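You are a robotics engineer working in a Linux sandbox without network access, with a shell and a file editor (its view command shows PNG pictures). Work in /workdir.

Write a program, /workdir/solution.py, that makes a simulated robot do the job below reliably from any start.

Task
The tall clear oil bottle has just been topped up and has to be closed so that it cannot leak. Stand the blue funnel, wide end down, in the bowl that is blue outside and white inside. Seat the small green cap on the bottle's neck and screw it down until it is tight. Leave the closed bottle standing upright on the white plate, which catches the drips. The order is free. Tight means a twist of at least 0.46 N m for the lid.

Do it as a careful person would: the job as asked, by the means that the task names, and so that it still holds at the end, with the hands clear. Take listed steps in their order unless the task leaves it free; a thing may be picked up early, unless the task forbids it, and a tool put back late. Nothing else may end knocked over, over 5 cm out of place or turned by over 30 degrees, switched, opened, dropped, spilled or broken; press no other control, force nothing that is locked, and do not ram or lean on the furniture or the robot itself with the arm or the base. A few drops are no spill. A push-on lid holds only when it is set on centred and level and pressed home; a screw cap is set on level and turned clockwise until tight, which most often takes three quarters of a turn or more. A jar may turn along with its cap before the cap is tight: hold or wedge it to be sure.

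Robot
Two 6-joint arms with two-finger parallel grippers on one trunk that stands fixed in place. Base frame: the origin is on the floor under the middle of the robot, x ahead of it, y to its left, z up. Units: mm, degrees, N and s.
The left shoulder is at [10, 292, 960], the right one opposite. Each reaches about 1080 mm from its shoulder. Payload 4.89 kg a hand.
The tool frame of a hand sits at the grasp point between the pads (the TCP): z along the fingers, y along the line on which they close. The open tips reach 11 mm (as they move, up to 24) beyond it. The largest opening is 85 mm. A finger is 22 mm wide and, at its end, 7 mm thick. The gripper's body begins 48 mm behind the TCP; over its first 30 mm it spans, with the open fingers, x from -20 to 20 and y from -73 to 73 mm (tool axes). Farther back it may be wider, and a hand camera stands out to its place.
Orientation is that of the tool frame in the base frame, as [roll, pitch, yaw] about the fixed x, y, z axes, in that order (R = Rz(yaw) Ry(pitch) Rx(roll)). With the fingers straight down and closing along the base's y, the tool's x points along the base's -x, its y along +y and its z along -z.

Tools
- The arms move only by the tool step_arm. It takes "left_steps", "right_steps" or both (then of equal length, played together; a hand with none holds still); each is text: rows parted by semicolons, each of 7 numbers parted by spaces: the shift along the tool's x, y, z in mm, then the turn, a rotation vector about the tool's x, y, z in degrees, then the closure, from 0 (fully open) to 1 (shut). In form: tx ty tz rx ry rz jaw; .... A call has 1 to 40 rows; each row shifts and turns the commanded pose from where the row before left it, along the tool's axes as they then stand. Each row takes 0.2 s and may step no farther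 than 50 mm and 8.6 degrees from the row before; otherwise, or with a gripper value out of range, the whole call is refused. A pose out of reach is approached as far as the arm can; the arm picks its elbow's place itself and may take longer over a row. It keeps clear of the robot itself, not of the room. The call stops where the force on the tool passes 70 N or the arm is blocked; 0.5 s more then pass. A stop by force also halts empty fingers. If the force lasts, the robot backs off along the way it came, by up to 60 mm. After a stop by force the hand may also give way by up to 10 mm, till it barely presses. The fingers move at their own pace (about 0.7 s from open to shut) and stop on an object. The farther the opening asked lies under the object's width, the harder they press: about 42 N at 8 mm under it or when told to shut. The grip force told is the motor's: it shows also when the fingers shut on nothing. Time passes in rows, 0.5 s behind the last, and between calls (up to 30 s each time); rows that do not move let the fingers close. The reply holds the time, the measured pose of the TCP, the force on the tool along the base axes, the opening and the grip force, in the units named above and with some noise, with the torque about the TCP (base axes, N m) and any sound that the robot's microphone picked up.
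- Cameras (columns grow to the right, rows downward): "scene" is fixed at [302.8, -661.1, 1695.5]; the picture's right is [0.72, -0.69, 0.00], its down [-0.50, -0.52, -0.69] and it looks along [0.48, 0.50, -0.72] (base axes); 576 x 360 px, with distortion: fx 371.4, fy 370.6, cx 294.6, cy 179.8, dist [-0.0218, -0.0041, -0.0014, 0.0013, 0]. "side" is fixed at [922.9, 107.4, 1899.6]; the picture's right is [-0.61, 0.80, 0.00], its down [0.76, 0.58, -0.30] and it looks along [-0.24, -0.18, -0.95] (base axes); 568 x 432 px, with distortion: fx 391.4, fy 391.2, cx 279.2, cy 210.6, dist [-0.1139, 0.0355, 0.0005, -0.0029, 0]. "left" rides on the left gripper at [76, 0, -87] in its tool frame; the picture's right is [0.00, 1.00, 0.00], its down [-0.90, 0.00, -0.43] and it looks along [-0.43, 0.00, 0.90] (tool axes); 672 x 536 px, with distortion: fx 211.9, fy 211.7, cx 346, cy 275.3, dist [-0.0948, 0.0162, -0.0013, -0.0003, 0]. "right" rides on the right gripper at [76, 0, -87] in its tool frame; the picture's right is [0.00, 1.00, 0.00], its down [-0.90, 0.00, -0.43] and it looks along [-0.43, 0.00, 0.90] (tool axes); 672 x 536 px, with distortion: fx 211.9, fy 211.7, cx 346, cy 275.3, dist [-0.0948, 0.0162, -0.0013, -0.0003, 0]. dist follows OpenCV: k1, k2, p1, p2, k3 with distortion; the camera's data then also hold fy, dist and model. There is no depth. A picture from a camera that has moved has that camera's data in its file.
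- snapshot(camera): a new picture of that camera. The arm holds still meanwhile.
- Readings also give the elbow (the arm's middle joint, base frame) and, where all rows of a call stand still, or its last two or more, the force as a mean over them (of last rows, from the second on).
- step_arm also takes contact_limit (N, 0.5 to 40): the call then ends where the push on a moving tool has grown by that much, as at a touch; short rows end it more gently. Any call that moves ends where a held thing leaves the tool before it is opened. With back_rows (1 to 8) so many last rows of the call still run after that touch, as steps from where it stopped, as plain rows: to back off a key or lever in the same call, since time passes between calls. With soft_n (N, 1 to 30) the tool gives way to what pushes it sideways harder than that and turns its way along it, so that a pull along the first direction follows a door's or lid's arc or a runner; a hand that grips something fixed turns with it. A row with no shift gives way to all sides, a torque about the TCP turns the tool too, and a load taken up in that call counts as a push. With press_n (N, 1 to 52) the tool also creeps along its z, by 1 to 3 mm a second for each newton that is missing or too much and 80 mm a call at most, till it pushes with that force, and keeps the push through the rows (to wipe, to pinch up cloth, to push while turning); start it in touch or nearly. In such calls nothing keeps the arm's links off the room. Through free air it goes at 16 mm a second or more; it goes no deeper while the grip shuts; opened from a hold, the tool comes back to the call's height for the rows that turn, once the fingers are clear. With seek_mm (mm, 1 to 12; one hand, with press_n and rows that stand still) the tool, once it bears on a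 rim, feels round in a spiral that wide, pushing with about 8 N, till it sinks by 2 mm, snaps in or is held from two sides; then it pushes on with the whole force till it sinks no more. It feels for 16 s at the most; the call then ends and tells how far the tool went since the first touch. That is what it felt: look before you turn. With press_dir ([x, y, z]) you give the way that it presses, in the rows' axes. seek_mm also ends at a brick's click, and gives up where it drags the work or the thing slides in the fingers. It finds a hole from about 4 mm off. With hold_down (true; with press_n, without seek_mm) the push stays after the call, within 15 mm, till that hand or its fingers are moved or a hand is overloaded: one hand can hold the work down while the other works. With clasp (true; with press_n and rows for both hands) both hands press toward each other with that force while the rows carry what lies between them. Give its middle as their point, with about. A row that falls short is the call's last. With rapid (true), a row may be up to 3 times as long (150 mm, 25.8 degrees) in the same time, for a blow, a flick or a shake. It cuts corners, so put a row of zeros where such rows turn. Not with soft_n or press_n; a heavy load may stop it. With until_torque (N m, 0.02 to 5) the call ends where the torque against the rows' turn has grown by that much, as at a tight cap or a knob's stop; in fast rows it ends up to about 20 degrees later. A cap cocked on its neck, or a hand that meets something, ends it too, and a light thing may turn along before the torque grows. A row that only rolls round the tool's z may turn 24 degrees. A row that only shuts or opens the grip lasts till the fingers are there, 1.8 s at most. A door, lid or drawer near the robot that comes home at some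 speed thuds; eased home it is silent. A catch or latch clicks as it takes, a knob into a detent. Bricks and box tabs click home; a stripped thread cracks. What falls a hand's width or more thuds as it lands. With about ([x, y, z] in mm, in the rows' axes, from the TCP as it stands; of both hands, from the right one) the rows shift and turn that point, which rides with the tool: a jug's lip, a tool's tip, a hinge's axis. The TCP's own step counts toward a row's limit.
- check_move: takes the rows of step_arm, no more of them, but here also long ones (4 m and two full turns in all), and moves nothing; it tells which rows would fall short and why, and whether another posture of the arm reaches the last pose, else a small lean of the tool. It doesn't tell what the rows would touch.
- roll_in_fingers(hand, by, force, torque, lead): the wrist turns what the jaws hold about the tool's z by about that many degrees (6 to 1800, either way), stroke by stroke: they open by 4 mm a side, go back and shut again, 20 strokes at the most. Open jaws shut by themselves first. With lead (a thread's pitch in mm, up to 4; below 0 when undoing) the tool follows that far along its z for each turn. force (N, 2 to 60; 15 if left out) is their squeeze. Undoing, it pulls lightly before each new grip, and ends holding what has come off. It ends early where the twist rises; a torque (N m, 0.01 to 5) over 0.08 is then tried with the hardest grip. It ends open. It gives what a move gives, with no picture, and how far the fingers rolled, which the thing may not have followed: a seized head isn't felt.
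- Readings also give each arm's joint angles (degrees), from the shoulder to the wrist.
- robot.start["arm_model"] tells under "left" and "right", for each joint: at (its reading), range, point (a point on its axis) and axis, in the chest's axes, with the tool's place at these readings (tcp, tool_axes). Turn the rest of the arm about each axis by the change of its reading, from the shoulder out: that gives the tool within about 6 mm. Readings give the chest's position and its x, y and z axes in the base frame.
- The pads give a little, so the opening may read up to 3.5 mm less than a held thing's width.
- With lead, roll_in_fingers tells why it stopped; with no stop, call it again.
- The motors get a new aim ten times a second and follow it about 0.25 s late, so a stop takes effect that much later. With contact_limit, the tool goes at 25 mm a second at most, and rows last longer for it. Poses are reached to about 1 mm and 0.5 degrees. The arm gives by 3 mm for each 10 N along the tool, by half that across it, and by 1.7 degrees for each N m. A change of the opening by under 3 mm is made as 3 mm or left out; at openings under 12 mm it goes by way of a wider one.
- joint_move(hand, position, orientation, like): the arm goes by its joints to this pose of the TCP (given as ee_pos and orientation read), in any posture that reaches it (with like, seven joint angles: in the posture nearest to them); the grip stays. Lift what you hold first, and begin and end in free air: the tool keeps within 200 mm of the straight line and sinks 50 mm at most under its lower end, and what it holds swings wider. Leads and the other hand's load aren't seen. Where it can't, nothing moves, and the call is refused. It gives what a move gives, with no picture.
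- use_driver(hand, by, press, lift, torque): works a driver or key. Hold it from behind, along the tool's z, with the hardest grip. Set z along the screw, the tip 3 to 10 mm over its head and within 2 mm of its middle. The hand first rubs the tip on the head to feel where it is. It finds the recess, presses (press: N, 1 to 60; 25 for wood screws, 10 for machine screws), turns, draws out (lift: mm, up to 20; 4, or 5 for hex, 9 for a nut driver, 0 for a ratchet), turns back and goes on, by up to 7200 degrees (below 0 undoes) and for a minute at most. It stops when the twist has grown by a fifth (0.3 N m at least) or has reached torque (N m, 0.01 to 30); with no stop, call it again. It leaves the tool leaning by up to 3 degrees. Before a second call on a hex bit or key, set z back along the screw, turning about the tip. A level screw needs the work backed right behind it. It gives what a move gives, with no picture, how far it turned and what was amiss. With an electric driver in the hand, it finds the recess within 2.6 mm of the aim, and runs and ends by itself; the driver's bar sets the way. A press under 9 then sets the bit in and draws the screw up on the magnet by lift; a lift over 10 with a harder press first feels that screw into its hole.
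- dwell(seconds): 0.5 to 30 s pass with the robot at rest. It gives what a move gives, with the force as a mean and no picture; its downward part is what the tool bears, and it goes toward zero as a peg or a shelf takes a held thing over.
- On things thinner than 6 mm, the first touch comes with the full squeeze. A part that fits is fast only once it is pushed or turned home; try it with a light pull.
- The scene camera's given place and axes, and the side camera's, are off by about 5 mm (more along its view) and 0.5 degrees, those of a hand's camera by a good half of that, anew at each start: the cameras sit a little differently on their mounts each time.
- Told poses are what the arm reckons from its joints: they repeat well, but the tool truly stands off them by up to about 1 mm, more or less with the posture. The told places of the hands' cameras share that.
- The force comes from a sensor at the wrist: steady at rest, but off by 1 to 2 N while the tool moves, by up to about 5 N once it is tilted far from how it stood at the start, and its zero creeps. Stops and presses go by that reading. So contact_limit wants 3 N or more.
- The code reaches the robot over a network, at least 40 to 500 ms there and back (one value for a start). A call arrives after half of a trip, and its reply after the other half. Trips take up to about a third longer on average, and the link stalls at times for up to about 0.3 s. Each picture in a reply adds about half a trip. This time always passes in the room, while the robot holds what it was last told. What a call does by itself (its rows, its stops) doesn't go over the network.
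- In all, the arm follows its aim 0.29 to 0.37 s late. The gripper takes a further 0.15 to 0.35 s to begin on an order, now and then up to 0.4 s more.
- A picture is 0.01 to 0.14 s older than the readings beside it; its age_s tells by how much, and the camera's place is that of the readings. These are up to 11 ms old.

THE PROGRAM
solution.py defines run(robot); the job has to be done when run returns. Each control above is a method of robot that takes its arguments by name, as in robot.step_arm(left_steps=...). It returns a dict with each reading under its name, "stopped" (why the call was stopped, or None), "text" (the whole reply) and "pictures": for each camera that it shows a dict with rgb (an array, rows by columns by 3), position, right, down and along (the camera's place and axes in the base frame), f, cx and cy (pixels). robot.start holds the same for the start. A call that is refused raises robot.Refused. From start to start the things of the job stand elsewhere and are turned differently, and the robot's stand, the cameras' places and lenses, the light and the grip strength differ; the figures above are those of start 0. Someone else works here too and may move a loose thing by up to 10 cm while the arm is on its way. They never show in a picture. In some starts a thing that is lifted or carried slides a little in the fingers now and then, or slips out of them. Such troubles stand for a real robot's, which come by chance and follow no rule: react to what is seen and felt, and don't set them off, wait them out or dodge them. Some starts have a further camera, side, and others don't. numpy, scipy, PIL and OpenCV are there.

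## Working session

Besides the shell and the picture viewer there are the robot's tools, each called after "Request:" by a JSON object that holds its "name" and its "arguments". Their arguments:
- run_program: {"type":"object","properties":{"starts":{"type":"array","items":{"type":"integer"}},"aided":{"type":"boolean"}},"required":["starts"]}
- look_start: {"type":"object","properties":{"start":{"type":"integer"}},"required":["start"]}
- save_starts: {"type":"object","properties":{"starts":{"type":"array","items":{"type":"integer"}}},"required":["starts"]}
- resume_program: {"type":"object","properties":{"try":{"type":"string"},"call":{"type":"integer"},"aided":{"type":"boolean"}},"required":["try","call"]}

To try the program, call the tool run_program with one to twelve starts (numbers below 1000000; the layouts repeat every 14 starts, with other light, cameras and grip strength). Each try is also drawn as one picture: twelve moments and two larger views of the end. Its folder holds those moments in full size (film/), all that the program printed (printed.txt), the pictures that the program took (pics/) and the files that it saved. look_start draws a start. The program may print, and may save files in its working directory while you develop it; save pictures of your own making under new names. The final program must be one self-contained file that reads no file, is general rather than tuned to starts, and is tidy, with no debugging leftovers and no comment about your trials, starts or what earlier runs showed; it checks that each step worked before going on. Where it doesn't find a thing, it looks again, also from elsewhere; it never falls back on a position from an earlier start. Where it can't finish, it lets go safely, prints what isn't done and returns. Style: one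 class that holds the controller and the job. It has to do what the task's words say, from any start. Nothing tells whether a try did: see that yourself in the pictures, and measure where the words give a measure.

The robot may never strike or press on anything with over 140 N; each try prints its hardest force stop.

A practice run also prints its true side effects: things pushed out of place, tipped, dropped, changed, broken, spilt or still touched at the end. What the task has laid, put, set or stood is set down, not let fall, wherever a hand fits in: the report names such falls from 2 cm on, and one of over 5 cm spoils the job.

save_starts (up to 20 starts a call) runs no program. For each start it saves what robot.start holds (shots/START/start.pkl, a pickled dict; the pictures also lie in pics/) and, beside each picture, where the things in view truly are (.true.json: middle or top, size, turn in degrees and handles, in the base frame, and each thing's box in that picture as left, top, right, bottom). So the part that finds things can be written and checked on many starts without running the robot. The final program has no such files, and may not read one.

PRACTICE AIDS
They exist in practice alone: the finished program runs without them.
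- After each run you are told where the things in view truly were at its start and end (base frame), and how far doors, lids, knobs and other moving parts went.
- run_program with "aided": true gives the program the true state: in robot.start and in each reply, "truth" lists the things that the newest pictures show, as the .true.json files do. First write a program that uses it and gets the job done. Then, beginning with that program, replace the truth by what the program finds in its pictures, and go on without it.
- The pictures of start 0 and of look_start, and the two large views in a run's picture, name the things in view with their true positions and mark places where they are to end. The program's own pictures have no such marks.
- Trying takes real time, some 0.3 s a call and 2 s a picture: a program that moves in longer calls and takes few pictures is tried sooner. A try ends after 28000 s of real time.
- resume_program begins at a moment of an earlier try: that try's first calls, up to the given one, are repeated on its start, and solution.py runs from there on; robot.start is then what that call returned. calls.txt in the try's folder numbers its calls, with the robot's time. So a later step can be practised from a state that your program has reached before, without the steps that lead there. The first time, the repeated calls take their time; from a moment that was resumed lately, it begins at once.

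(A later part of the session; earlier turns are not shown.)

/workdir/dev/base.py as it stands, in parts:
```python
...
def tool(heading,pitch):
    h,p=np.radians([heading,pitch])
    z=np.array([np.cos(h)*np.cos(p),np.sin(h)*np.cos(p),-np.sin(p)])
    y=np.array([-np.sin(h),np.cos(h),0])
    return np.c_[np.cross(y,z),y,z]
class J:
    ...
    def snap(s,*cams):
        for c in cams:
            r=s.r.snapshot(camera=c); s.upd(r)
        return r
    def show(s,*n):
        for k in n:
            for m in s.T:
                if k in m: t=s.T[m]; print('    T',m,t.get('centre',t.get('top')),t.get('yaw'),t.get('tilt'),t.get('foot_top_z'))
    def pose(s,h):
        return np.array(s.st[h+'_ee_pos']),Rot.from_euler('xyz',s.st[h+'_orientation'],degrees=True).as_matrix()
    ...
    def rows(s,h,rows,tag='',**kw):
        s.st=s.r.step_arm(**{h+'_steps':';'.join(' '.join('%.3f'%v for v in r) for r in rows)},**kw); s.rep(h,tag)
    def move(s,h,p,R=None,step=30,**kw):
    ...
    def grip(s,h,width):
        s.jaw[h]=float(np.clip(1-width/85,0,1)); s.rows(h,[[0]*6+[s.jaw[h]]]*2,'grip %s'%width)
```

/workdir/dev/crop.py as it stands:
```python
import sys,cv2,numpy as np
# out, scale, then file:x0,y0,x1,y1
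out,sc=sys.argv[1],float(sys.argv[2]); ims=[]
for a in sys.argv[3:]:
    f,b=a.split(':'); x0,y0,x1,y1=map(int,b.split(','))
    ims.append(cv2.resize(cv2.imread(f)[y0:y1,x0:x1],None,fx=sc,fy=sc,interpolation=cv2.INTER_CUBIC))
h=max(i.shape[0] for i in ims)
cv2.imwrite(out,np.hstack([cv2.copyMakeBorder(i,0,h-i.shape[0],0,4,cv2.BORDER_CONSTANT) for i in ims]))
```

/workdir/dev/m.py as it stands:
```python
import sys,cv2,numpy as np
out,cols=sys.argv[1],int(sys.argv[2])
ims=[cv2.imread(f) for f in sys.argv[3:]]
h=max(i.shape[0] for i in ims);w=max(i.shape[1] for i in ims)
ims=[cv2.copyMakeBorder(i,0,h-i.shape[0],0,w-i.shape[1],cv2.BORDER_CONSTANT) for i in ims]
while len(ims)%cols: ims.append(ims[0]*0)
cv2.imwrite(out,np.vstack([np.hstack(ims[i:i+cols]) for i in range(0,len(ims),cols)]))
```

```bash
cd /workdir; cut -c1-230 runs/003_start7/printed.txt | head -62
```

```text
2.6 left [758.22 226.08 960.  ] -> [757.8, 226.0, 960.4] [-179.9, 19.7, 165.1] F [0.3, -0.6, 0.3] M [0.07, 0.03, -0.01] w 42.4 0.0 None
5.1 left [758.22 226.08 845.  ] -> [759.4, 226.6, 844.6] [179.8, 20.4, 165.1] F [0.8, -0.8, 0.0] M [0.09, 0.1, -0.01] w 42.4 0.0 None
6.2 left still -> [759.5, 226.6, 844.4] [179.8, 20.4, 165.1] F [0.5, -1.1, -0.1] M [0.13, 0.05, 0.0] w 42.4 0.0 None
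7.2 left still -> [759.4, 226.6, 844.4] [179.8, 20.4, 165.1] F [0.6, -1.0, -0.1] M [0.12, 0.08, 0.0] w 42.4 0.1 None
8.3 left still -> [759.4, 226.6, 844.4] [179.8, 20.4, 165.1] F [0.5, -1.1, -0.4] M [0.12, 0.04, 0.0] w 42.4 0.1 None
9.3 left y+.5 -> [759.5, 226.6, 844.4] [179.8, 20.4, 165.1] F [0.4, -0.6, -0.2] M [0.06, 0.04, -0.02] w 42.4 0.0 None
10.4 left y+.5 -> [760.1, 227.3, 844.2] [179.8, 20.4, 165.1] F [0.6, -0.9, -0.3] M [0.1, 0.07, 0.0] w 42.4 0.0 None
11.4 left y+.5 -> [760.1, 227.3, 844.2] [179.8, 20.4, 165.1] F [0.5, -0.8, 0.0] M [0.08, 0.08, -0.01] w 42.4 0.0 None
12.6 left y+.5 -> [759.9, 228.7, 844.3] [179.8, 20.4, 165.1] F [0.5, -0.6, -0.4] M [0.07, 0.05, -0.01] w 42.4 0.0 None
13.7 left y-.5 -> [759.1, 227.9, 844.3] [179.8, 20.4, 165.1] F [0.6, -0.9, -0.1] M [0.1, 0.08, 0.0] w 42.4 0.0 None
14.7 left y-.5 -> [759.9, 227.6, 844.4] [179.8, 20.4, 165.1] F [0.4, -0.9, -0.6] M [0.1, 0.02, 0.0] w 42.4 0.1 None
15.8 left y-.5 -> [759.2, 226.6, 844.3] [179.8, 20.4, 165.1] F [0.3, -0.7, -0.5] M [0.08, 0.02, -0.01] w 42.4 0.0 None
16.8 left y-.5 -> [759.1, 226.6, 844.3] [179.8, 20.4, 165.1] F [-0.1, -0.7, -0.5] M [0.09, -0.03, -0.01] w 42.4 0.2 None
18.7 left grip 0 -> [759.1, 226.6, 844.4] [179.9, 20.4, 165.1] F [0.4, -0.8, -0.3] M [0.08, 0.02, -0.01] w 18.4 34.1 None
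    T funnel [768.0, 224.0, 803.0] -12.0 0 [740.0, 865.0]
21.4 left [758.22 226.08 950.  ] -> [758.9, 225.9, 950.0] [-179.9, 19.8, 165.2] F [0.5, -0.8, -1.1] M [0.09, 0.03, -0.03] w 18.4 33.2 None
    T funnel [767.0, 224.0, 908.0] -12.0 1 [845.0, 972.0]
25.0 left [718.2  452.87 950.  ] -> [718.9, 453.1, 950.1] [179.9, 19.9, 164.6] F [0.3, -1.3, -1.2] M [0.16, -0.03, 0.01] w 18.4 33.0 None
26.2 left [718.2  452.87 920.  ] -> [718.3, 452.3, 920.1] [-179.9, 20.3, 165.2] F [0.2, -0.7, -0.4] M [0.08, 0.0, 0.01] w 18.4 34.4 None
29.3 left [718.2  452.87 860.  ] -> [718.3, 452.7, 902.2] [-179.9, 20.4, 165.2] F [-0.4, -0.9, 0.3] M [0.15, 0.02, 0.0] w 18.4 33.2 stopped in row 12 (left hand): the force on the tool changed by as much as was asked; the commande
      ["stopped in row 12 (left hand): the force on the tool changed by as much as was asked; the commanded pose now lies on the row's line, as far along as the tool got"]
    T funnel [727.0, 450.0, 861.0] -12.0 0 [798.0, 924.0]
    T glaze bowl [727.0, 451.0, 748.0] 75.0 None None
    T cereal bowl [727.0, 451.0, 774.0] 75.0 0 [740.0, 808.0]
31.5 left grip 40 -> [718.3, 452.7, 902.4] [-179.9, 20.4, 165.2] F [0.4, -0.8, -0.4] M [0.1, 0.03, 0.0] w 40.3 0.0 None
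    T funnel [727.0, 450.0, 861.0] -12.0 0 [798.0, 924.0]
    T glaze bowl [727.0, 451.0, 748.0] 75.0 None None
    T cereal bowl [727.0, 451.0, 774.0] 75.0 0 [740.0, 808.0]
34.3 left [ 718.3  452.7 1002.4] -> [718.3, 452.7, 1002.3] [179.9, 19.9, 164.6] F [0.3, -0.6, -1.1] M [0.08, -0.03, -0.02] w 40.3 0.1 None
    T funnel [727.0, 450.0, 861.0] -12.0 0 [798.0, 924.0]
    T glaze bowl [727.0, 451.0, 748.0] 75.0 None None
    T cereal bowl [727.0, 451.0, 774.0] 75.0 0 [740.0, 808.0]
39.2 left [ 806.41  -22.44 1020.  ] -> [807.6, -22.7, 1019.2] [-178.8, 69.7, 141.3] F [-0.1, -1.6, -1.9] M [-0.13, -0.18, 0.09] w 84.8 0.1 None
42.3 left [837.06 -48.15 980.  ] -> [837.2, -48.4, 980.2] [179.7, 69.8, 139.9] F [-0.4, -1.5, -2.3] M [-0.18, -0.25, 0.11] w 84.8 0.0 None
46.8 left [ 906. -106.  980.] -> [905.3, -105.9, 980.0] [179.8, 70.2, 140.0] F [-0.3, -1.6, -2.5] M [-0.19, -0.28, 0.11] w 84.8 0.0 None
    T sunflower oil bottle [906.0, -106.0, 876.0] 170.0 0 [740.0, 1013.0]
49.8 left grip 0 -> [905.7, -105.2, 980.3] [179.6, 70.3, 139.5] F [0.1, -1.1, -2.1] M [-0.16, -0.22, 0.11] w 45.1 33.2 None
    T sunflower oil bottle [906.0, -106.0, 877.0] 170.0 0 [740.0, 1013.0]
52.1 left grip 85 -> [905.7, -105.2, 980.3] [179.6, 70.3, 139.5] F [-0.1, -1.9, -2.3] M [-0.17, -0.25, 0.12] w 84.8 0.0 None
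    T sunflower oil bottle [906.0, -106.0, 876.0] 170.0 0 [740.0, 1013.0]
53.9 left [ 906. -106.  965.] -> [905.7, -106.5, 965.1] [179.6, 70.3, 139.5] F [0.2, -2.0, -1.8] M [-0.12, -0.19, 0.12] w 84.8 0.2 None
55.0 left [ 906. -106.  965.] -> [906.4, -105.5, 965.0] [179.7, 69.8, 139.6] F [0.3, -2.1, -2.4] M [-0.16, -0.25, 0.1] w 84.8 0.0 None
    T sunflower oil bottle [906.0, -106.0, 876.0] 170.0 0 [740.0, 1013.0]
57.8 left grip 0 -> [906.3, -105.6, 965.1] [179.7, 69.8, 139.6] F [-0.4, -2.2, -2.1] M [-0.14, -0.25, 0.17] w 59.2 33.8 None
    T sunflower oil bottle [906.0, -106.0, 876.0] 170.0 0 [740.0, 1013.0]
60.1 left grip 85 -> [906.4, -105.6, 965.1] [179.6, 69.8, 139.5] F [0.1, -2.0, -2.1] M [-0.14, -0.22, 0.12] w 85.1 0.0 None
    T sunflower oil bottle [906.0, -106.0, 876.0] 170.0 0 [740.0, 1013.0]
61.8 left [ 906. -106.  950.] -> [905.4, -106.4, 950.0] [-179.3, 69.8, 140.8] F [-0.1, -1.7, -2.1] M [-0.14, -0.23, 0.11] w 85.1 0.1 None
62.9 left [ 906. -106.  950.] -> [907.1, -106.1, 949.6] [179.5, 70.1, 139.7] F [0.1, -2.1, -2.0] M [-0.12, -0.2, 0.15] w 85.1 0.1 None
    T sunflower oil bottle [906.0, -106.0, 876.0] 170.0 0 [740.0, 1013.0]
65.7 left grip 0 -> [907.0, -106.0, 949.7] [179.6, 70.0, 139.8] F [-0.2, -2.1, -1.8] M [-0.09, -0.18, 0.18] w 73.6 33.9 None
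    T sunflower oil bottle [906.0, -106.0, 876.0] 170.0 0 [740.0, 1013.0]
67.8 left grip 85 -> [907.0, -106.0, 949.7] [179.6, 70.0, 139.8] F [-0.1, -1.9, -2.0] M [-0.13, -0.21, 0.15] w 85.1 0.1 None
    T sunflower oil bottle [906.0, -106.0, 876.0] 170.0 0 [740.0, 1013.0]
69.7 left [ 906. -106.  935.] -> [905.8, -105.8, 938.9] [179.6, 70.0, 139.7] F [1.2, -1.4, -2.0] M [-0.11, -0.17, 0.06] w 85.1 0.2 stopped in row 2 (left hand): the force on the tool changed by as much as was asked; the commanded 
      ["stopped in row 2 (left hand): the force on the tool changed by as much as was asked; the commanded pose now lies on the row's line, as far along as the tool got"]
71.0 left [ 906. -106.  935.] -> [907.0, -106.3, 937.8] [-179.9, 70.0, 139.9] F [0.9, -1.3, -2.0] M [-0.12, -0.2, 0.07] w 85.1 0.6 stopped in row 1 (left hand): the force on the tool changed by as much as was asked; the commanded 
      ["stopped in row 1 (left hand): the force on the tool changed by as much as was asked; the commanded pose now lies on the row's line, as far along as the tool got"]
    T sunflower oil bottle [906.0, -106.0, 876.0] 170.0 0 [740.0, 1013.0]
72.9 left grip 0 -> [906.7, -106.1, 938.5] [-179.8, 70.1, 140.0] F [0.3, -0.9, -1.6] M [-0.16, -0.25, 0.1] w 84.5 34.0 None
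    T sunflower oil bottle [906.0, -106.0, 877.0] 170.0 0 [740.0, 1013.0]
74.7 left grip 85 -> [906.7, -106.1, 938.4] [-179.8, 70.1, 140.0] F [-0.1, -2.1, -2.4] M [-0.16, -0.26, 0.1] w 85.1 0.2 None
```

View /workdir/runs/003_start7/film.png

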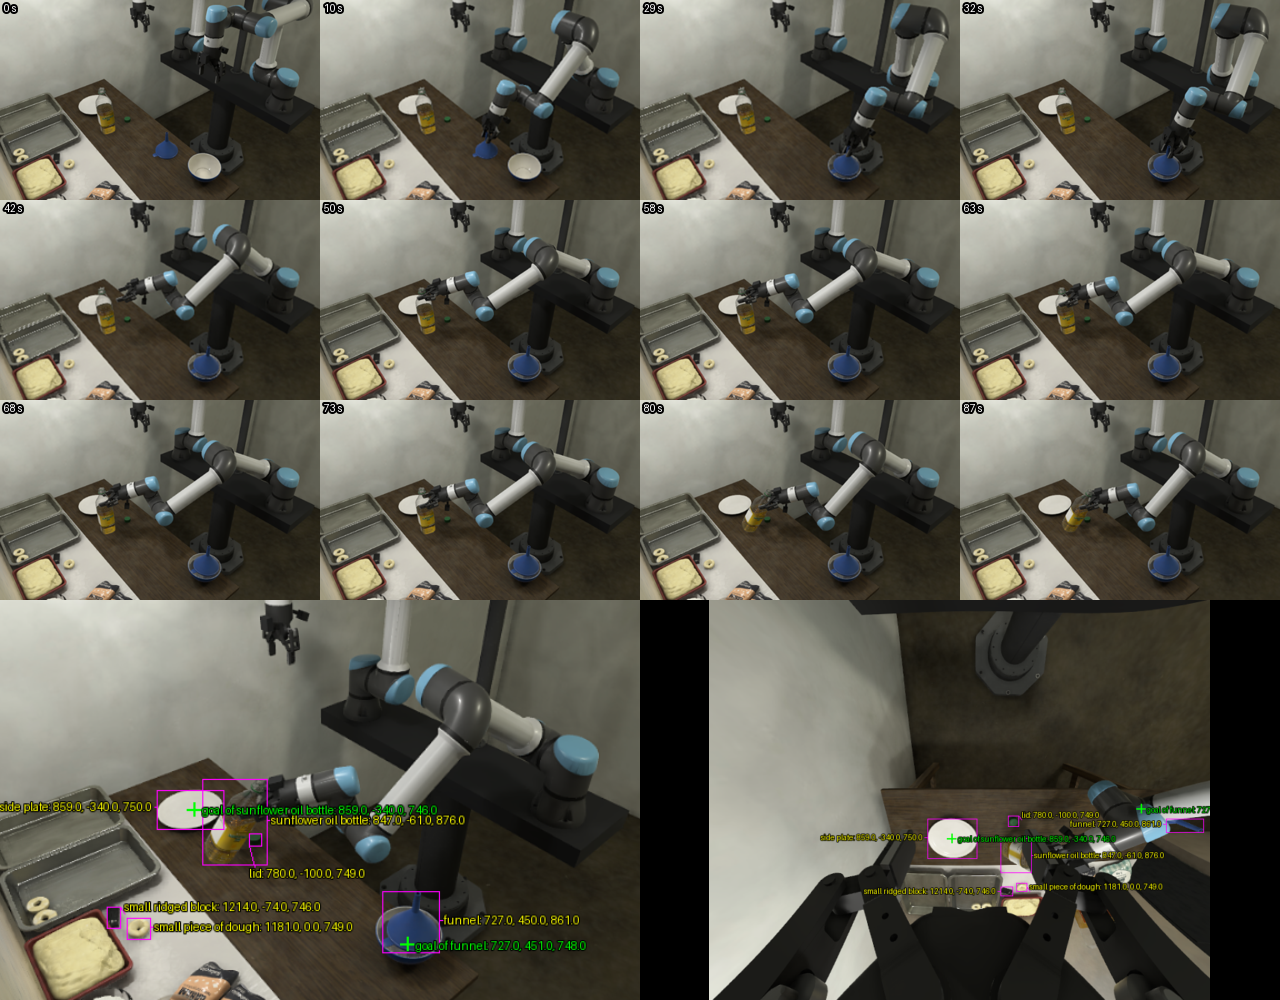

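```bash
cd /workdir; cat > dev/e2.py <<'E'
def run(robot):
    j=J(robot); T=j.T; L='left'; Q='right'
    b=np.array(T['sunflower oil bottle']['centre'][:2]); R=tool(-30,35); z=R[:,2]
    c=np.array([780.,-100])
    j.move(L,np.r_[b,1000]-120*z,R); j.snap(L)
    j.move(L,np.r_[b,1000],R,15); j.grip(L,0); j.snap('scene',L); j.show('bottle')
    j.move(L,np.r_[b,1012],R,3); j.snap('scene'); j.show('bottle')
    j.move(L,[900,-60,1012],R,10);j.move(L,[850,0,1012],R,10)
    j.move(L,[700,20,1012],R,20); j.snap('scene'); j.show('bottle')
    j.move(L,[700,20,990],R,1.5,contact_limit=4);j.snap('scene'); j.show('bottle')
    j.grip(L,85); j.snap('scene'); j.show('bottle')
    j.move(L,np.r_[700,20,1000]-120*z,R)
    D=tool(0,90)
    j.jaw[Q]=0.25
    j.move(Q,[*c,900],tool(90,90)); j.snap(Q); j.show('lid')
    j.move(Q,[*c,790],tool(90,90),15);j.snap(Q)
    j.move(Q,[*c,750],tool(90,90),2,contact_limit=4)
    p,_=j.pose(Q); j.move(Q,p+[0,0,5],tool(90,90)); j.grip(Q,0); j.snap(Q); j.show('lid')
    j.move(Q,[*c,800],tool(90,90),10); j.snap(Q); j.show('lid')
    j.move(Q,[*c,1100],tool(0,90),30); j.snap(Q); j.show('lid','bottle')
    b=np.array(T['sunflower oil bottle']['centre'][:2]); R=tool(-50,20); z=R[:,2]
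    j.move(L,np.r_[b,960]-100*z,R); j.snap(L)
    j.move(L,np.r_[b,960],R,15); j.grip(L,0); j.snap('scene',L); j.show('bottle')
    b=np.array(T['sunflower oil bottle']['centre'][:2])
    j.move(Q,[*b,1100],tool(90,90)); j.snap(Q)
    j.move(Q,[*b,1100],tool(0,90)); j.snap(Q)
    j.move(Q,[*b,1100],tool(-90,90)); j.snap(Q)
    j.move(Q,[*b,1045],tool(90,90),15); j.snap(Q); j.show('lid','bottle')
E
cat dev/base.py dev/e2.py > solution.py
```

```text
(no output)
```

Request:
{"name": "run_program", "arguments": {"starts": [7], "aided": true}}

```text
start 7: the program ran to its end; ended at 67 s after 43 calls; force stops 0; side effects: oil bottle is still touched; oil bottle/cap is still touched; picture: runs/004_start7/film.png
truly, at the start (base frame, mm): funnel middle [768.0, 224.0, 802.0], turned -12.0 degrees; glaze bowl top [727.0, 451.0, 748.0], turned 75.0 degrees; sunflower oil bottle middle [906.0, -106.0, 876.0], turned 170.0 degrees; plate top [859.0, -340.0, 746.0], turned -17.0 degrees; cereal bowl middle [727.0, 451.0, 774.0], turned 75.0 degrees
truly, at the end (base frame, mm): funnel middle [768.0, 224.0, 802.0], turned -12.0 degrees; glaze bowl top [727.0, 451.0, 748.0], turned 75.0 degrees; sunflower oil bottle middle [700.0, 21.0, 876.0], turned 170.0 degrees; plate top [859.0, -340.0, 746.0], turned -17.0 degrees; lid middle [701.0, 21.0, 1067.0], turned 29.0 degrees; side plate middle [859.0, -340.0, 750.0], turned -17.0 degrees
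.  750.] -> [779.7, -100.6, 758.3] [-179.9, -0.2, -90.0] F [0.2, 0.3, 2.1] M [-0.01, 0.07, 0.01] w 64.3 0.2 stopped in row 20 (right hand): the force on the tool changed by as much as was asked; the commanded pose now lies on the row's line, as far along as the tool got
      ["stopped in row 20 (right hand): the force on the tool changed by as much as was asked; the commanded pose now lies on the row's line, as far along as the tool got"]
37.9 right [ 779.7 -100.6  763.3] -> [779.4, -100.4, 763.4] [-179.7, -0.2, -90.0] F [0.9, 0.7, -0.4] M [-0.11, 0.13, 0.0] w 64.3 0.0 None
40.5 right grip 0 -> [779.6, -100.5, 763.5] [-179.9, 0.0, -90.0] F [0.5, -0.1, -0.2] M [0.01, 0.08, 0.01] w 36.0 33.5 None
    T lid [779.0, -100.0, 749.0] -90.0 0 [740.0, 758.0]
42.4 right [ 780. -100.  800.] -> [779.8, -100.5, 799.7] [-179.9, 0.0, -90.0] F [0.2, 0.5, -0.8] M [-0.07, 0.04, 0.0] w 36.0 33.1 None
    T lid [779.0, -100.0, 785.0] -90.0 0 [776.0, 794.0]
45.9 right [ 780. -100. 1100.] -> [780.9, -99.6, 1099.6] [-179.9, -0.5, -180.0] F [0.6, 0.6, -0.2] M [-0.11, 0.09, 0.0] w 36.0 33.3 None
    T lid [779.0, -99.0, 1085.0] 180.0 0 [1076.0, 1094.0]
    T sunflower oil bottle [700.0, 21.0, 876.0] 170.0 0 [740.0, 1013.0]
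47.8 left [639.6   92.98 994.2 ] -> [640.1, 93.2, 994.2] [179.6, 69.9, 129.6] F [0.3, -1.4, -2.0] M [-0.18, -0.19, 0.03] w 84.8 0.1 None
50.3 left [700.  21. 960.] -> [700.0, 20.6, 960.1] [179.8, 70.0, 129.8] F [0.5, -1.6, -2.3] M [-0.23, -0.18, 0.01] w 84.8 0.0 None
52.6 left grip 0 -> [699.7, 20.5, 960.2] [179.7, 70.0, 129.6] F [0.0, -1.5, -2.2] M [-0.21, -0.17, 0.01] w 64.0 33.7 None
    T sunflower oil bottle [700.0, 21.0, 876.0] 170.0 0 [740.0, 1013.0]
56.4 right [ 700.   21. 1100.] -> [699.9, 21.2, 1100.3] [-179.5, 0.0, -90.1] F [0.7, 0.2, 0.2] M [-0.03, 0.07, 0.0] w 36.0 33.1 None
60.0 right [ 700.   21. 1100.] -> [699.7, 21.1, 1100.0] [179.9, 0.0, -179.7] F [0.5, 0.7, 0.3] M [-0.12, 0.07, 0.01] w 36.0 33.3 None
63.5 right [ 700.   21. 1100.] -> [699.7, 21.0, 1100.0] [180.0, -0.1, 89.9] F [1.6, 0.8, 0.0] M [-0.12, 0.24, 0.0] w 36.0 33.4 None
66.4 right [ 700.   21. 1045.] -> [701.4, 19.6, 1081.6] [-179.7, 0.0, 29.2] F [0.1, 0.5, 0.5] M [-0.08, 0.01, 0.02] w 36.0 34.0 None
      ['right hand out of reach, approached as far as the arm can: row 9 (row 9: joint 6 at its end (1 is at the shoulder); short by 2.0 mm and 8.0 degrees)']
    T lid [701.0, 21.0, 1067.0] 29.0 0 [1058.0, 1076.0]
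    T sunflower oil bottle [700.0, 21.0, 876.0] 170.0 0 [740.0, 1013.0]
```

```bash
cd /workdir; grep -v "^      \[" runs/004_start7/printed.txt | cut -c1-170  | head -24; P=runs/004_start7/pics; ls $P | grep png | tr '\n' ' '; tail -5 runs/004_start7/calls.txt
```

```text
3.8 left [ 820.87  -56.85 1068.83] -> [820.9, -56.7, 1069.5] [179.9, 54.7, 150.0] F [-0.2, -1.6, -1.1] M [0.05, -0.13, 0.12] w 85.1 0.0 None
6.8 left [ 906. -106. 1000.] -> [906.4, -105.8, 1000.6] [-179.9, 55.2, 150.1] F [0.1, -1.4, -1.7] M [-0.03, -0.17, 0.06] w 85.1 0.0 None
8.8 left grip 0 -> [906.5, -105.6, 1000.4] [-179.8, 55.2, 150.2] F [0.2, -0.7, -1.4] M [-0.06, -0.17, 0.09] w 31.7 32.9 None
    T sunflower oil bottle [906.0, -106.0, 877.0] 170.0 0 [740.0, 1013.0]
11.0 left [ 906. -106. 1012.] -> [905.7, -105.9, 1011.3] [-179.9, 55.1, 150.1] F [0.3, -1.5, -9.7] M [-0.05, -0.19, 0.04] w 31.7 33.6 None
    T sunflower oil bottle [905.0, -106.0, 888.0] 170.0 0 [751.0, 1024.0]
13.1 left [ 900.  -60. 1012.] -> [900.2, -60.3, 1012.3] [179.9, 54.8, 149.9] F [0.3, -1.9, -9.9] M [0.0, -0.23, 0.1] w 31.7 33.6 None
15.6 left [ 850.    0. 1012.] -> [850.0, -0.1, 1011.8] [-180.0, 55.3, 150.0] F [0.1, -1.8, -9.6] M [0.04, -0.2, 0.1] w 31.7 33.8 None
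18.0 left [ 700.   20. 1012.] -> [700.2, 20.2, 1011.9] [179.8, 54.9, 149.9] F [-0.1, -1.9, -9.6] M [0.02, -0.2, 0.11] w 31.7 33.7 None
    T sunflower oil bottle [699.0, 20.0, 889.0] 170.0 0 [752.0, 1026.0]
21.3 left [700.  20. 990.] -> [700.1, 20.7, 1000.2] [179.7, 54.9, 149.8] F [0.5, -1.7, -7.3] M [0.06, -0.09, 0.09] w 31.7 33.7 stopped in row 12 (left hand): the force on
    T sunflower oil bottle [700.0, 21.0, 877.0] 170.0 0 [740.0, 1013.0]
23.6 left grip 85 -> [699.9, 20.7, 1000.2] [179.8, 55.1, 149.9] F [0.2, -1.7, -1.5] M [0.02, -0.16, 0.07] w 84.8 0.0 None
    T sunflower oil bottle [700.0, 21.0, 876.0] 170.0 0 [740.0, 1013.0]
25.5 left [ 614.87   69.15 1068.83] -> [614.9, 69.0, 1068.0] [179.8, 55.1, 149.9] F [0.0, -1.8, -2.2] M [0.0, -0.24, 0.1] w 84.8 0.0 None
29.2 right [ 780. -100.  900.] -> [779.8, -99.6, 899.6] [179.9, 0.1, -90.0] F [0.1, 0.5, 0.2] M [-0.06, 0.01, 0.02] w 64.3 0.1 None
    T lid [780.0, -100.0, 749.0] -90.0 0 [740.0, 758.0]
31.9 right [ 780. -100.  790.] -> [779.6, -100.2, 790.5] [179.9, 0.1, -90.0] F [0.6, 0.0, 0.6] M [-0.01, 0.08, 0.03] w 64.3 0.0 None
36.9 right [ 780. -100.  750.] -> [779.7, -100.6, 758.3] [-179.9, -0.2, -90.0] F [0.2, 0.3, 2.1] M [-0.01, 0.07, 0.01] w 64.3 0.2 stopped in row 20 (right hand): the forc
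37.9 right [ 779.7 -100.6  763.3] -> [779.4, -100.4, 763.4] [-179.7, -0.2, -90.0] F [0.9, 0.7, -0.4] M [-0.11, 0.13, 0.0] w 64.3 0.0 None
40.5 right grip 0 -> [779.6, -100.5, 763.5] [-179.9, 0.0, -90.0] F [0.5, -0.1, -0.2] M [0.01, 0.08, 0.01] w 36.0 33.5 None
    T lid [779.0, -100.0, 749.0] -90.0 0 [740.0, 758.0]
42.4 right [ 780. -100.  800.] -> [779.8, -100.5, 799.7] [-179.9, 0.0, -90.0] F [0.2, 0.5, -0.8] M [-0.07, 0.04, 0.0] w 36.0 33.1 None
    T lid [779.0, -100.0, 785.0] -90.0 0 [776.0, 794.0]
000_left.png 000_right.png 000_scene.png 000_side.png 002_left.png 006_scene.png 007_left.png 009_scene.png 014_scene.png 016_scene.png 018_scene.png 022_right.png 024_right.png 029_right.png 032_right.png 034_right.png 037_left.png 040_scene.png 041_left.png 043_right.png 046_right.png 048_right.png 051_right.png 39 60.1 s snapshot
40 63.5 s step_arm
41 63.7 s snapshot
42 66.4 s step_arm
43 66.6 s snapshot
```

```bash
cd /workdir; P=runs/004_start7/pics; python3 dev/crop.py pics/a.png 2 $P/043_right.png:240,170,450,380 $P/046_right.png:240,170,450,380 $P/048_right.png:240,170,450,380 $P/051_right.png:240,170,450,380;  python3 dev/crop.py pics/b.png 2 $P/002_left.png:240,130,450,380 $P/007_left.png:240,130,450,380 $P/037_left.png:240,130,450,380 $P/024_right.png:240,130,450,380; python3 dev/m.py pics/a.png 1 pics/a.png pics/b.png
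```

```text
(no output)
```

View /workdir/pics/a.png

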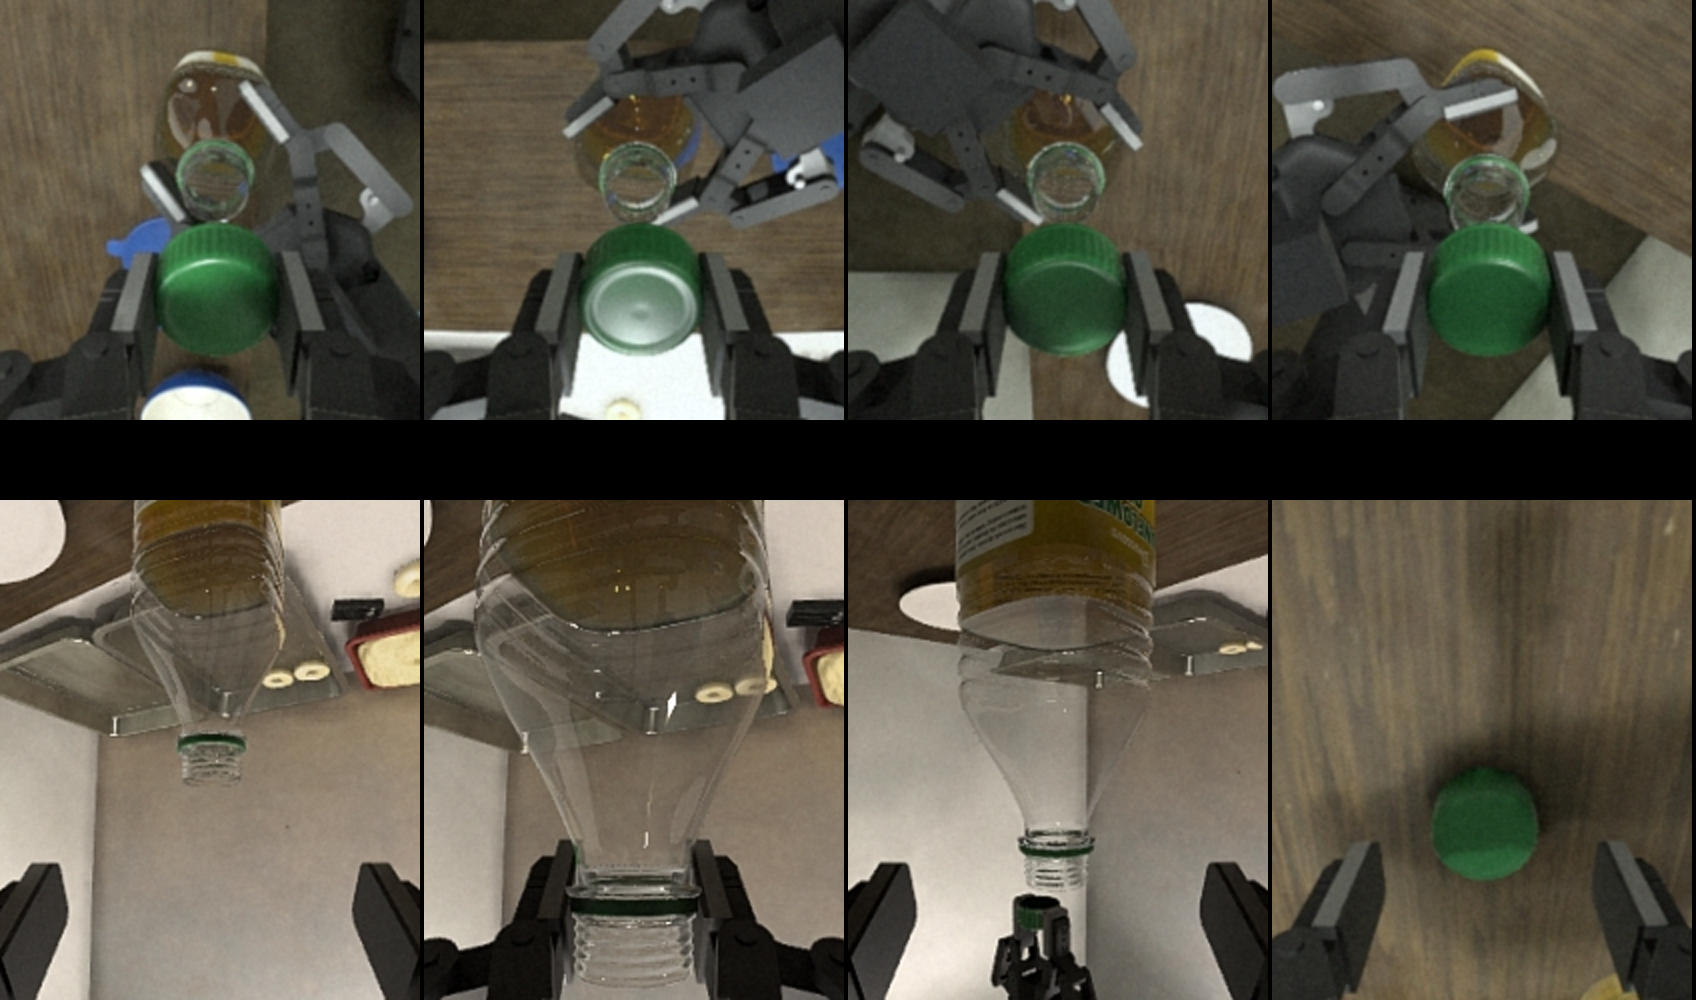

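```bash
cd /workdir; cat > dev/e3.py <<'E'
def run(robot):
    j=J(robot); T=j.T; L='left'; Q='right'
    b=np.array([700,21.])
    j.move(Q,[*b,1080],tool(0,90)); j.move(Q,[*b,1050],tool(170,90)); j.move(Q,[*b,1042],tool(170,90)); j.show('lid','bottle')
    j.move(Q,[*b,1015],tool(170,90),1,contact_limit=4);j.snap(Q,L); j.show('lid','bottle')
    j.rows(Q,[[0]*6+[1]]*6,'press',press_n=8);j.snap(Q); j.show('lid','bottle')
    for i in range(10):
        j.rows(Q,[[0,0,0,0,0,8,1]]*4,'turn',press_n=8,until_torque=0.3); 
        if i%3==0 or j.st['stopped']: j.snap(Q); j.show('lid','bottle')
        if j.st['stopped']: break
    j.snap(L)
E
cat dev/base.py dev/e3.py > solution.py; cat > dev/last.sh <<'E'
#!/bin/bash
d=$(ls -d /workdir/runs/* | tail -1); echo $d
grep -v "^      \['stop" $d/printed.txt | cut -c1-${1:-200}
E
chmod +x dev/last.sh
```

```text
(no output)
```

Request:
{"name": "resume_program", "arguments": {"try": "004_start7", "call": 43, "aided": true}}

```text
start 7: the program ran to its end; ended at 101 s after 22 calls; force stops 0; side effects: oil bottle is still touched; oil bottle/cap is still touched; picture: runs/005_start7/film.png
truly, at the start (base frame, mm): funnel middle [768.0, 224.0, 802.0], turned -12.0 degrees; glaze bowl top [727.0, 451.0, 748.0], turned 75.0 degrees; sunflower oil bottle middle [906.0, -106.0, 876.0], turned 170.0 degrees; plate top [859.0, -340.0, 746.0], turned -17.0 degrees; cereal bowl middle [727.0, 451.0, 774.0], turned 75.0 degrees
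truly, at the end (base frame, mm): funnel middle [768.0, 224.0, 802.0], turned -12.0 degrees; glaze bowl top [727.0, 451.0, 748.0], turned 75.0 degrees; sunflower oil bottle middle [699.0, 23.0, 877.0], turned 166.0 degrees; plate top [859.0, -340.0, 746.0], turned -17.0 degrees; lid middle [699.0, 23.0, 1008.0], turned 83.0 degrees; side plate middle [859.0, -340.0, 750.0], turned -17.0 degrees
orce on the tool changed by as much as was asked; the commanded pose now lies on the row's line, as far along as the tool got
      ["stopped in row 14 (right hand): the force on the tool changed by as much as was asked; the commanded pose now lies on the row's line, as far along as the tool got"]
    T lid [700.0, 22.0, 1022.0] -10.0 0 [1013.0, 1031.0]
    T sunflower oil bottle [700.0, 21.0, 876.0] 170.0 0 [740.0, 1013.0]
83.8 right press -> [699.9, 20.7, 1020.0] [180.0, 0.0, -10.1] F [-2.2, -0.5, 2.4] M [-0.14, -0.01, 0.03] w 36.0 32.9 None
    T lid [700.0, 21.0, 1011.0] -10.0 0 [1001.0, 1020.0]
    T sunflower oil bottle [700.0, 21.0, 877.0] 170.0 0 [740.0, 1013.0]
85.7 right turn -> [699.7, 20.9, 1019.6] [-179.9, -0.1, -41.7] F [-0.1, -0.2, 7.4] M [-0.12, 0.15, 0.07] w 36.0 32.6 None
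    T lid [699.0, 21.0, 1010.0] -42.0 0 [1001.0, 1019.0]
    T sunflower oil bottle [699.0, 21.0, 876.0] 170.0 0 [740.0, 1013.0]
87.6 right turn -> [700.0, 20.7, 1019.3] [-179.8, 0.0, -73.6] F [1.0, 0.9, 6.6] M [-0.16, 0.17, 0.07] w 36.0 32.6 None
89.2 right turn -> [700.5, 20.7, 1019.0] [-179.8, 0.0, -105.5] F [1.4, 0.0, 5.7] M [-0.08, 0.26, 0.05] w 36.0 32.2 None
90.9 right turn -> [700.7, 20.9, 1018.6] [-179.9, 0.1, -137.6] F [2.4, -1.0, 6.8] M [-0.12, 0.17, 0.07] w 36.0 32.8 None
    T lid [699.0, 21.0, 1009.0] -138.0 0 [1000.0, 1018.0]
    T sunflower oil bottle [699.0, 21.0, 877.0] 170.0 0 [740.0, 1013.0]
92.8 right turn -> [700.8, 20.6, 1018.3] [-179.9, 0.1, -169.8] F [2.8, -1.3, 8.3] M [-0.12, 0.24, 0.05] w 36.0 32.4 None
94.5 right turn -> [700.7, 19.9, 1017.9] [180.0, 0.2, 158.4] F [2.0, -1.2, 5.6] M [-0.12, 0.16, 0.06] w 36.0 33.0 None
96.2 right turn -> [700.7, 19.9, 1017.6] [180.0, 0.2, 126.4] F [-0.3, -3.2, 7.4] M [-0.06, 0.13, 0.05] w 36.0 32.6 None
    T lid [699.0, 22.0, 1008.0] 126.0 0 [999.0, 1017.0]
    T sunflower oil bottle [699.0, 21.0, 877.0] 170.0 0 [740.0, 1013.0]
99.1 right turn -> [699.8, 20.6, 1017.1] [180.0, 0.0, 94.7] F [-1.9, -2.8, 6.0] M [0.02, 0.17, 0.26] w 36.0 33.1 None
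100.4 right turn -> [699.4, 20.9, 1017.0] [179.9, -0.1, 82.8] F [0.1, 2.6, 1.1] M [-0.15, 0.06, -0.82] w 36.0 32.7 stopped in row 4 (right hand): the torque grew by the amount asked; the commanded pose is now the measured one
      ['stopped in row 4 (right hand): the torque grew by the amount asked; the commanded pose is now the measured one']
    T lid [699.0, 23.0, 1008.0] 83.0 0 [999.0, 1017.0]
    T sunflower oil bottle [699.0, 23.0, 877.0] 166.0 0 [740.0, 1013.0]
```

```bash
cd /workdir; dev/last.sh | head -9; P=runs/005_start7/pics; ls $P | grep png | tr '\n' ' '; F=($(ls $P/*left.png)); G=($(ls $P/*right.png));  python3 dev/crop.py pics/a.png 1.5 ${F[-2]}:200,230,480,536 ${F[-1]}:200,230,480,536 ${G[-1]}:200,170,480,476; cat runs/005_start7/calls.txt | tail -12
```

```text
/workdir/runs/005_start7
71.3 right [ 700.   21. 1080.] -> [699.4, 20.1, 1079.5] [-179.8, 0.1, 179.9] F [0.0, 0.2, 0.0] M [-0.05, -0.01, 0.01] w 36.0 33.1 None
76.6 right [ 700.   21. 1050.] -> [699.0, 20.9, 1050.3] [180.0, 0.0, -10.1] F [0.3, 0.4, 0.8] M [-0.05, 0.05, 0.03] w 36.0 33.0 None
77.7 right [ 700.   21. 1042.] -> [700.3, 20.8, 1042.3] [180.0, 0.0, -10.1] F [0.5, 0.6, 0.2] M [-0.1, 0.07, 0.04] w 36.0 33.0 None
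    T lid [700.0, 22.0, 1033.0] -10.0 0 [1023.0, 1042.0]
    T sunflower oil bottle [700.0, 21.0, 876.0] 170.0 0 [740.0, 1013.0]
81.2 right [ 700.   21. 1015.] -> [700.5, 21.0, 1031.4] [180.0, 0.0, -10.1] F [0.5, 0.6, 1.4] M [-0.1, 0.03, 0.02] w 36.0 33.0 stopped in row 14 (right hand): the force on the tool changed by as much 
      ["stopped in row 14 (right hand): the force on the tool changed by as much as was asked; the commanded pose now lies on the row's line, as far along as the tool got"]
    T lid [700.0, 22.0, 1022.0] -10.0 0 [1013.0, 1031.0]
055_right.png 061_right.png 062_left.png 065_right.png 067_right.png 072_right.png 077_right.png 081_right.png 082_left.png 54 87.6 s step_arm
55 89.2 s step_arm
56 90.9 s step_arm
57 91.1 s snapshot
58 92.8 s step_arm
59 94.5 s step_arm
60 96.2 s step_arm
61 96.4 s snapshot
62 99.1 s step_arm
63 100.4 s step_arm
64 100.5 s snapshot
65 100.8 s snapshot
```

View /workdir/pics/a.png

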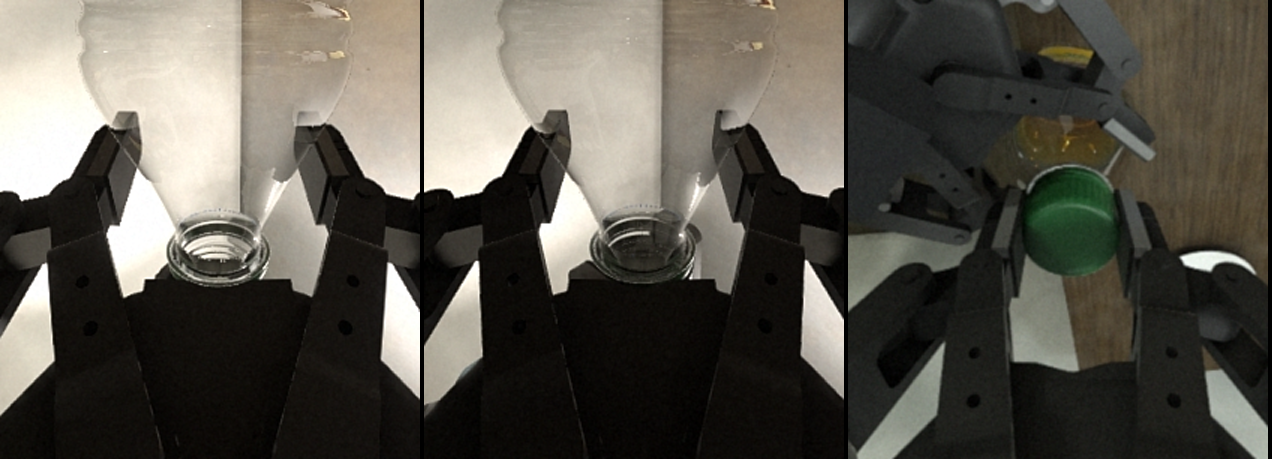

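```bash
cd /workdir; cat > dev/e3.py <<'E'
def run(robot):
    j=J(robot); T=j.T; L='left'; Q='right'
    j.rows(Q,[[0,0,0,0,0,8,1]]*2,'turn',press_n=8)
    for i in range(32):
        j.rows(Q,[[0,0,0,0,0,1.5,1]]+[[0]*6+[1]]*2,'turn')
        print('       left M',j.st['left_wrist_torque'],j.st['left_grip_width'])
        if i%6==5: j.snap(Q); j.show('lid','bottle')
E
cat dev/base.py dev/e3.py > solution.py
```

```text
(no output)
```

Request:
{"name": "resume_program", "arguments": {"try": "005_start7", "call": 61, "aided": true}}

```text
start 7: the program ran to its end; ended at 145 s after 38 calls; force stops 0; side effects: oil bottle is still touched; oil bottle/cap is still touched; picture: runs/006_start7/film.png
truly, at the start (base frame, mm): funnel middle [768.0, 224.0, 802.0], turned -12.0 degrees; glaze bowl top [727.0, 451.0, 748.0], turned 75.0 degrees; sunflower oil bottle middle [906.0, -106.0, 876.0], turned 170.0 degrees; plate top [859.0, -340.0, 746.0], turned -17.0 degrees; cereal bowl middle [727.0, 451.0, 774.0], turned 75.0 degrees
truly, at the end (base frame, mm): funnel middle [768.0, 224.0, 802.0], turned -12.0 degrees; glaze bowl top [727.0, 451.0, 748.0], turned 75.0 degrees; sunflower oil bottle middle [699.0, 22.0, 877.0], turned 169.0 degrees; plate top [859.0, -340.0, 746.0], turned -17.0 degrees; lid middle [699.0, 22.0, 1008.0], turned 63.0 degrees; side plate middle [859.0, -340.0, 750.0], turned -17.0 degrees
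, 1013.0]
125.5 right turn -> [700.2, 20.4, 1022.5] [179.8, 0.1, 81.5] F [-0.6, -2.8, 6.1] M [-0.19, 0.14, 0.04] w 36.0 33.4 None
       left M [-0.19, -0.13, 0.01] 63.2
127.0 right turn -> [700.1, 19.8, 1022.6] [179.8, 0.0, 79.8] F [0.0, -2.4, 5.9] M [-0.15, 0.05, 0.04] w 36.0 33.2 None
       left M [-0.28, -0.23, 0.04] 63.2
128.5 right turn -> [700.3, 20.1, 1022.6] [179.9, 0.0, 78.7] F [-0.5, -3.5, 6.3] M [-0.2, -0.01, 0.06] w 36.0 33.6 None
       left M [-0.19, -0.14, 0.02] 63.2
129.9 right turn -> [700.2, 20.2, 1022.6] [179.8, 0.1, 77.0] F [-0.1, -3.2, 5.8] M [-0.18, 0.21, 0.04] w 36.0 33.4 None
       left M [-0.21, -0.16, 0.08] 63.2
131.4 right turn -> [700.1, 19.9, 1022.5] [179.9, 0.0, 75.4] F [0.2, -1.6, 6.1] M [-0.19, 0.05, 0.03] w 36.0 33.4 None
       left M [-0.15, -0.15, 0.06] 63.2
132.9 right turn -> [700.3, 19.9, 1022.5] [179.9, 0.0, 74.3] F [-2.0, -1.9, 5.2] M [-0.15, 0.14, 0.04] w 36.0 33.7 None
       left M [-0.16, -0.15, 0.05] 63.2
    T lid [699.0, 22.0, 1008.0] 75.0 0 [999.0, 1017.0]
    T sunflower oil bottle [699.0, 22.0, 877.0] 170.0 0 [740.0, 1013.0]
134.6 right turn -> [700.2, 20.2, 1022.5] [179.9, 0.0, 72.5] F [-0.7, -3.2, 5.3] M [-0.11, 0.13, 0.04] w 36.0 33.6 None
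       left M [-0.23, -0.17, 0.04] 63.2
136.1 right turn -> [700.4, 20.1, 1022.5] [179.9, 0.1, 71.0] F [-2.4, -2.9, 6.0] M [-0.05, 0.16, 0.05] w 36.0 33.5 None
       left M [-0.21, -0.15, 0.02] 63.2
137.5 right turn -> [700.2, 20.3, 1022.5] [179.9, 0.1, 69.8] F [-1.3, -4.1, 5.8] M [-0.01, 0.1, 0.05] w 36.0 33.3 None
       left M [-0.21, -0.13, 0.01] 63.2
139.0 right turn -> [700.4, 20.2, 1022.5] [179.9, 0.1, 68.3] F [-2.8, -3.1, 5.9] M [-0.03, 0.12, 0.1] w 36.0 32.9 None
       left M [-0.2, -0.13, -0.01] 63.2
140.4 right turn -> [700.2, 20.1, 1022.5] [179.9, 0.0, 66.9] F [-1.9, -2.3, 5.7] M [-0.1, 0.18, 0.15] w 36.0 33.1 None
       left M [-0.2, -0.13, -0.01] 63.2
141.9 right turn -> [700.1, 20.3, 1022.5] [179.9, 0.1, 65.3] F [-0.6, -3.6, 6.1] M [-0.11, 0.19, 0.19] w 36.0 33.8 None
       left M [-0.24, -0.14, -0.06] 63.2
    T lid [699.0, 22.0, 1008.0] 66.0 0 [999.0, 1017.0]
    T sunflower oil bottle [699.0, 22.0, 877.0] 169.0 0 [740.0, 1013.0]
143.7 right turn -> [700.2, 20.2, 1022.4] [179.9, 0.0, 63.9] F [-2.6, -3.5, 6.0] M [0.01, 0.15, 0.24] w 36.0 33.2 None
       left M [-0.26, -0.14, -0.18] 63.2
145.1 right turn -> [700.1, 20.2, 1022.5] [-179.8, 0.1, 62.5] F [-3.0, -3.6, 5.4] M [0.03, 0.24, 0.29] w 36.0 33.4 None
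       left M [-0.2, -0.07, -0.13] 63.2
```

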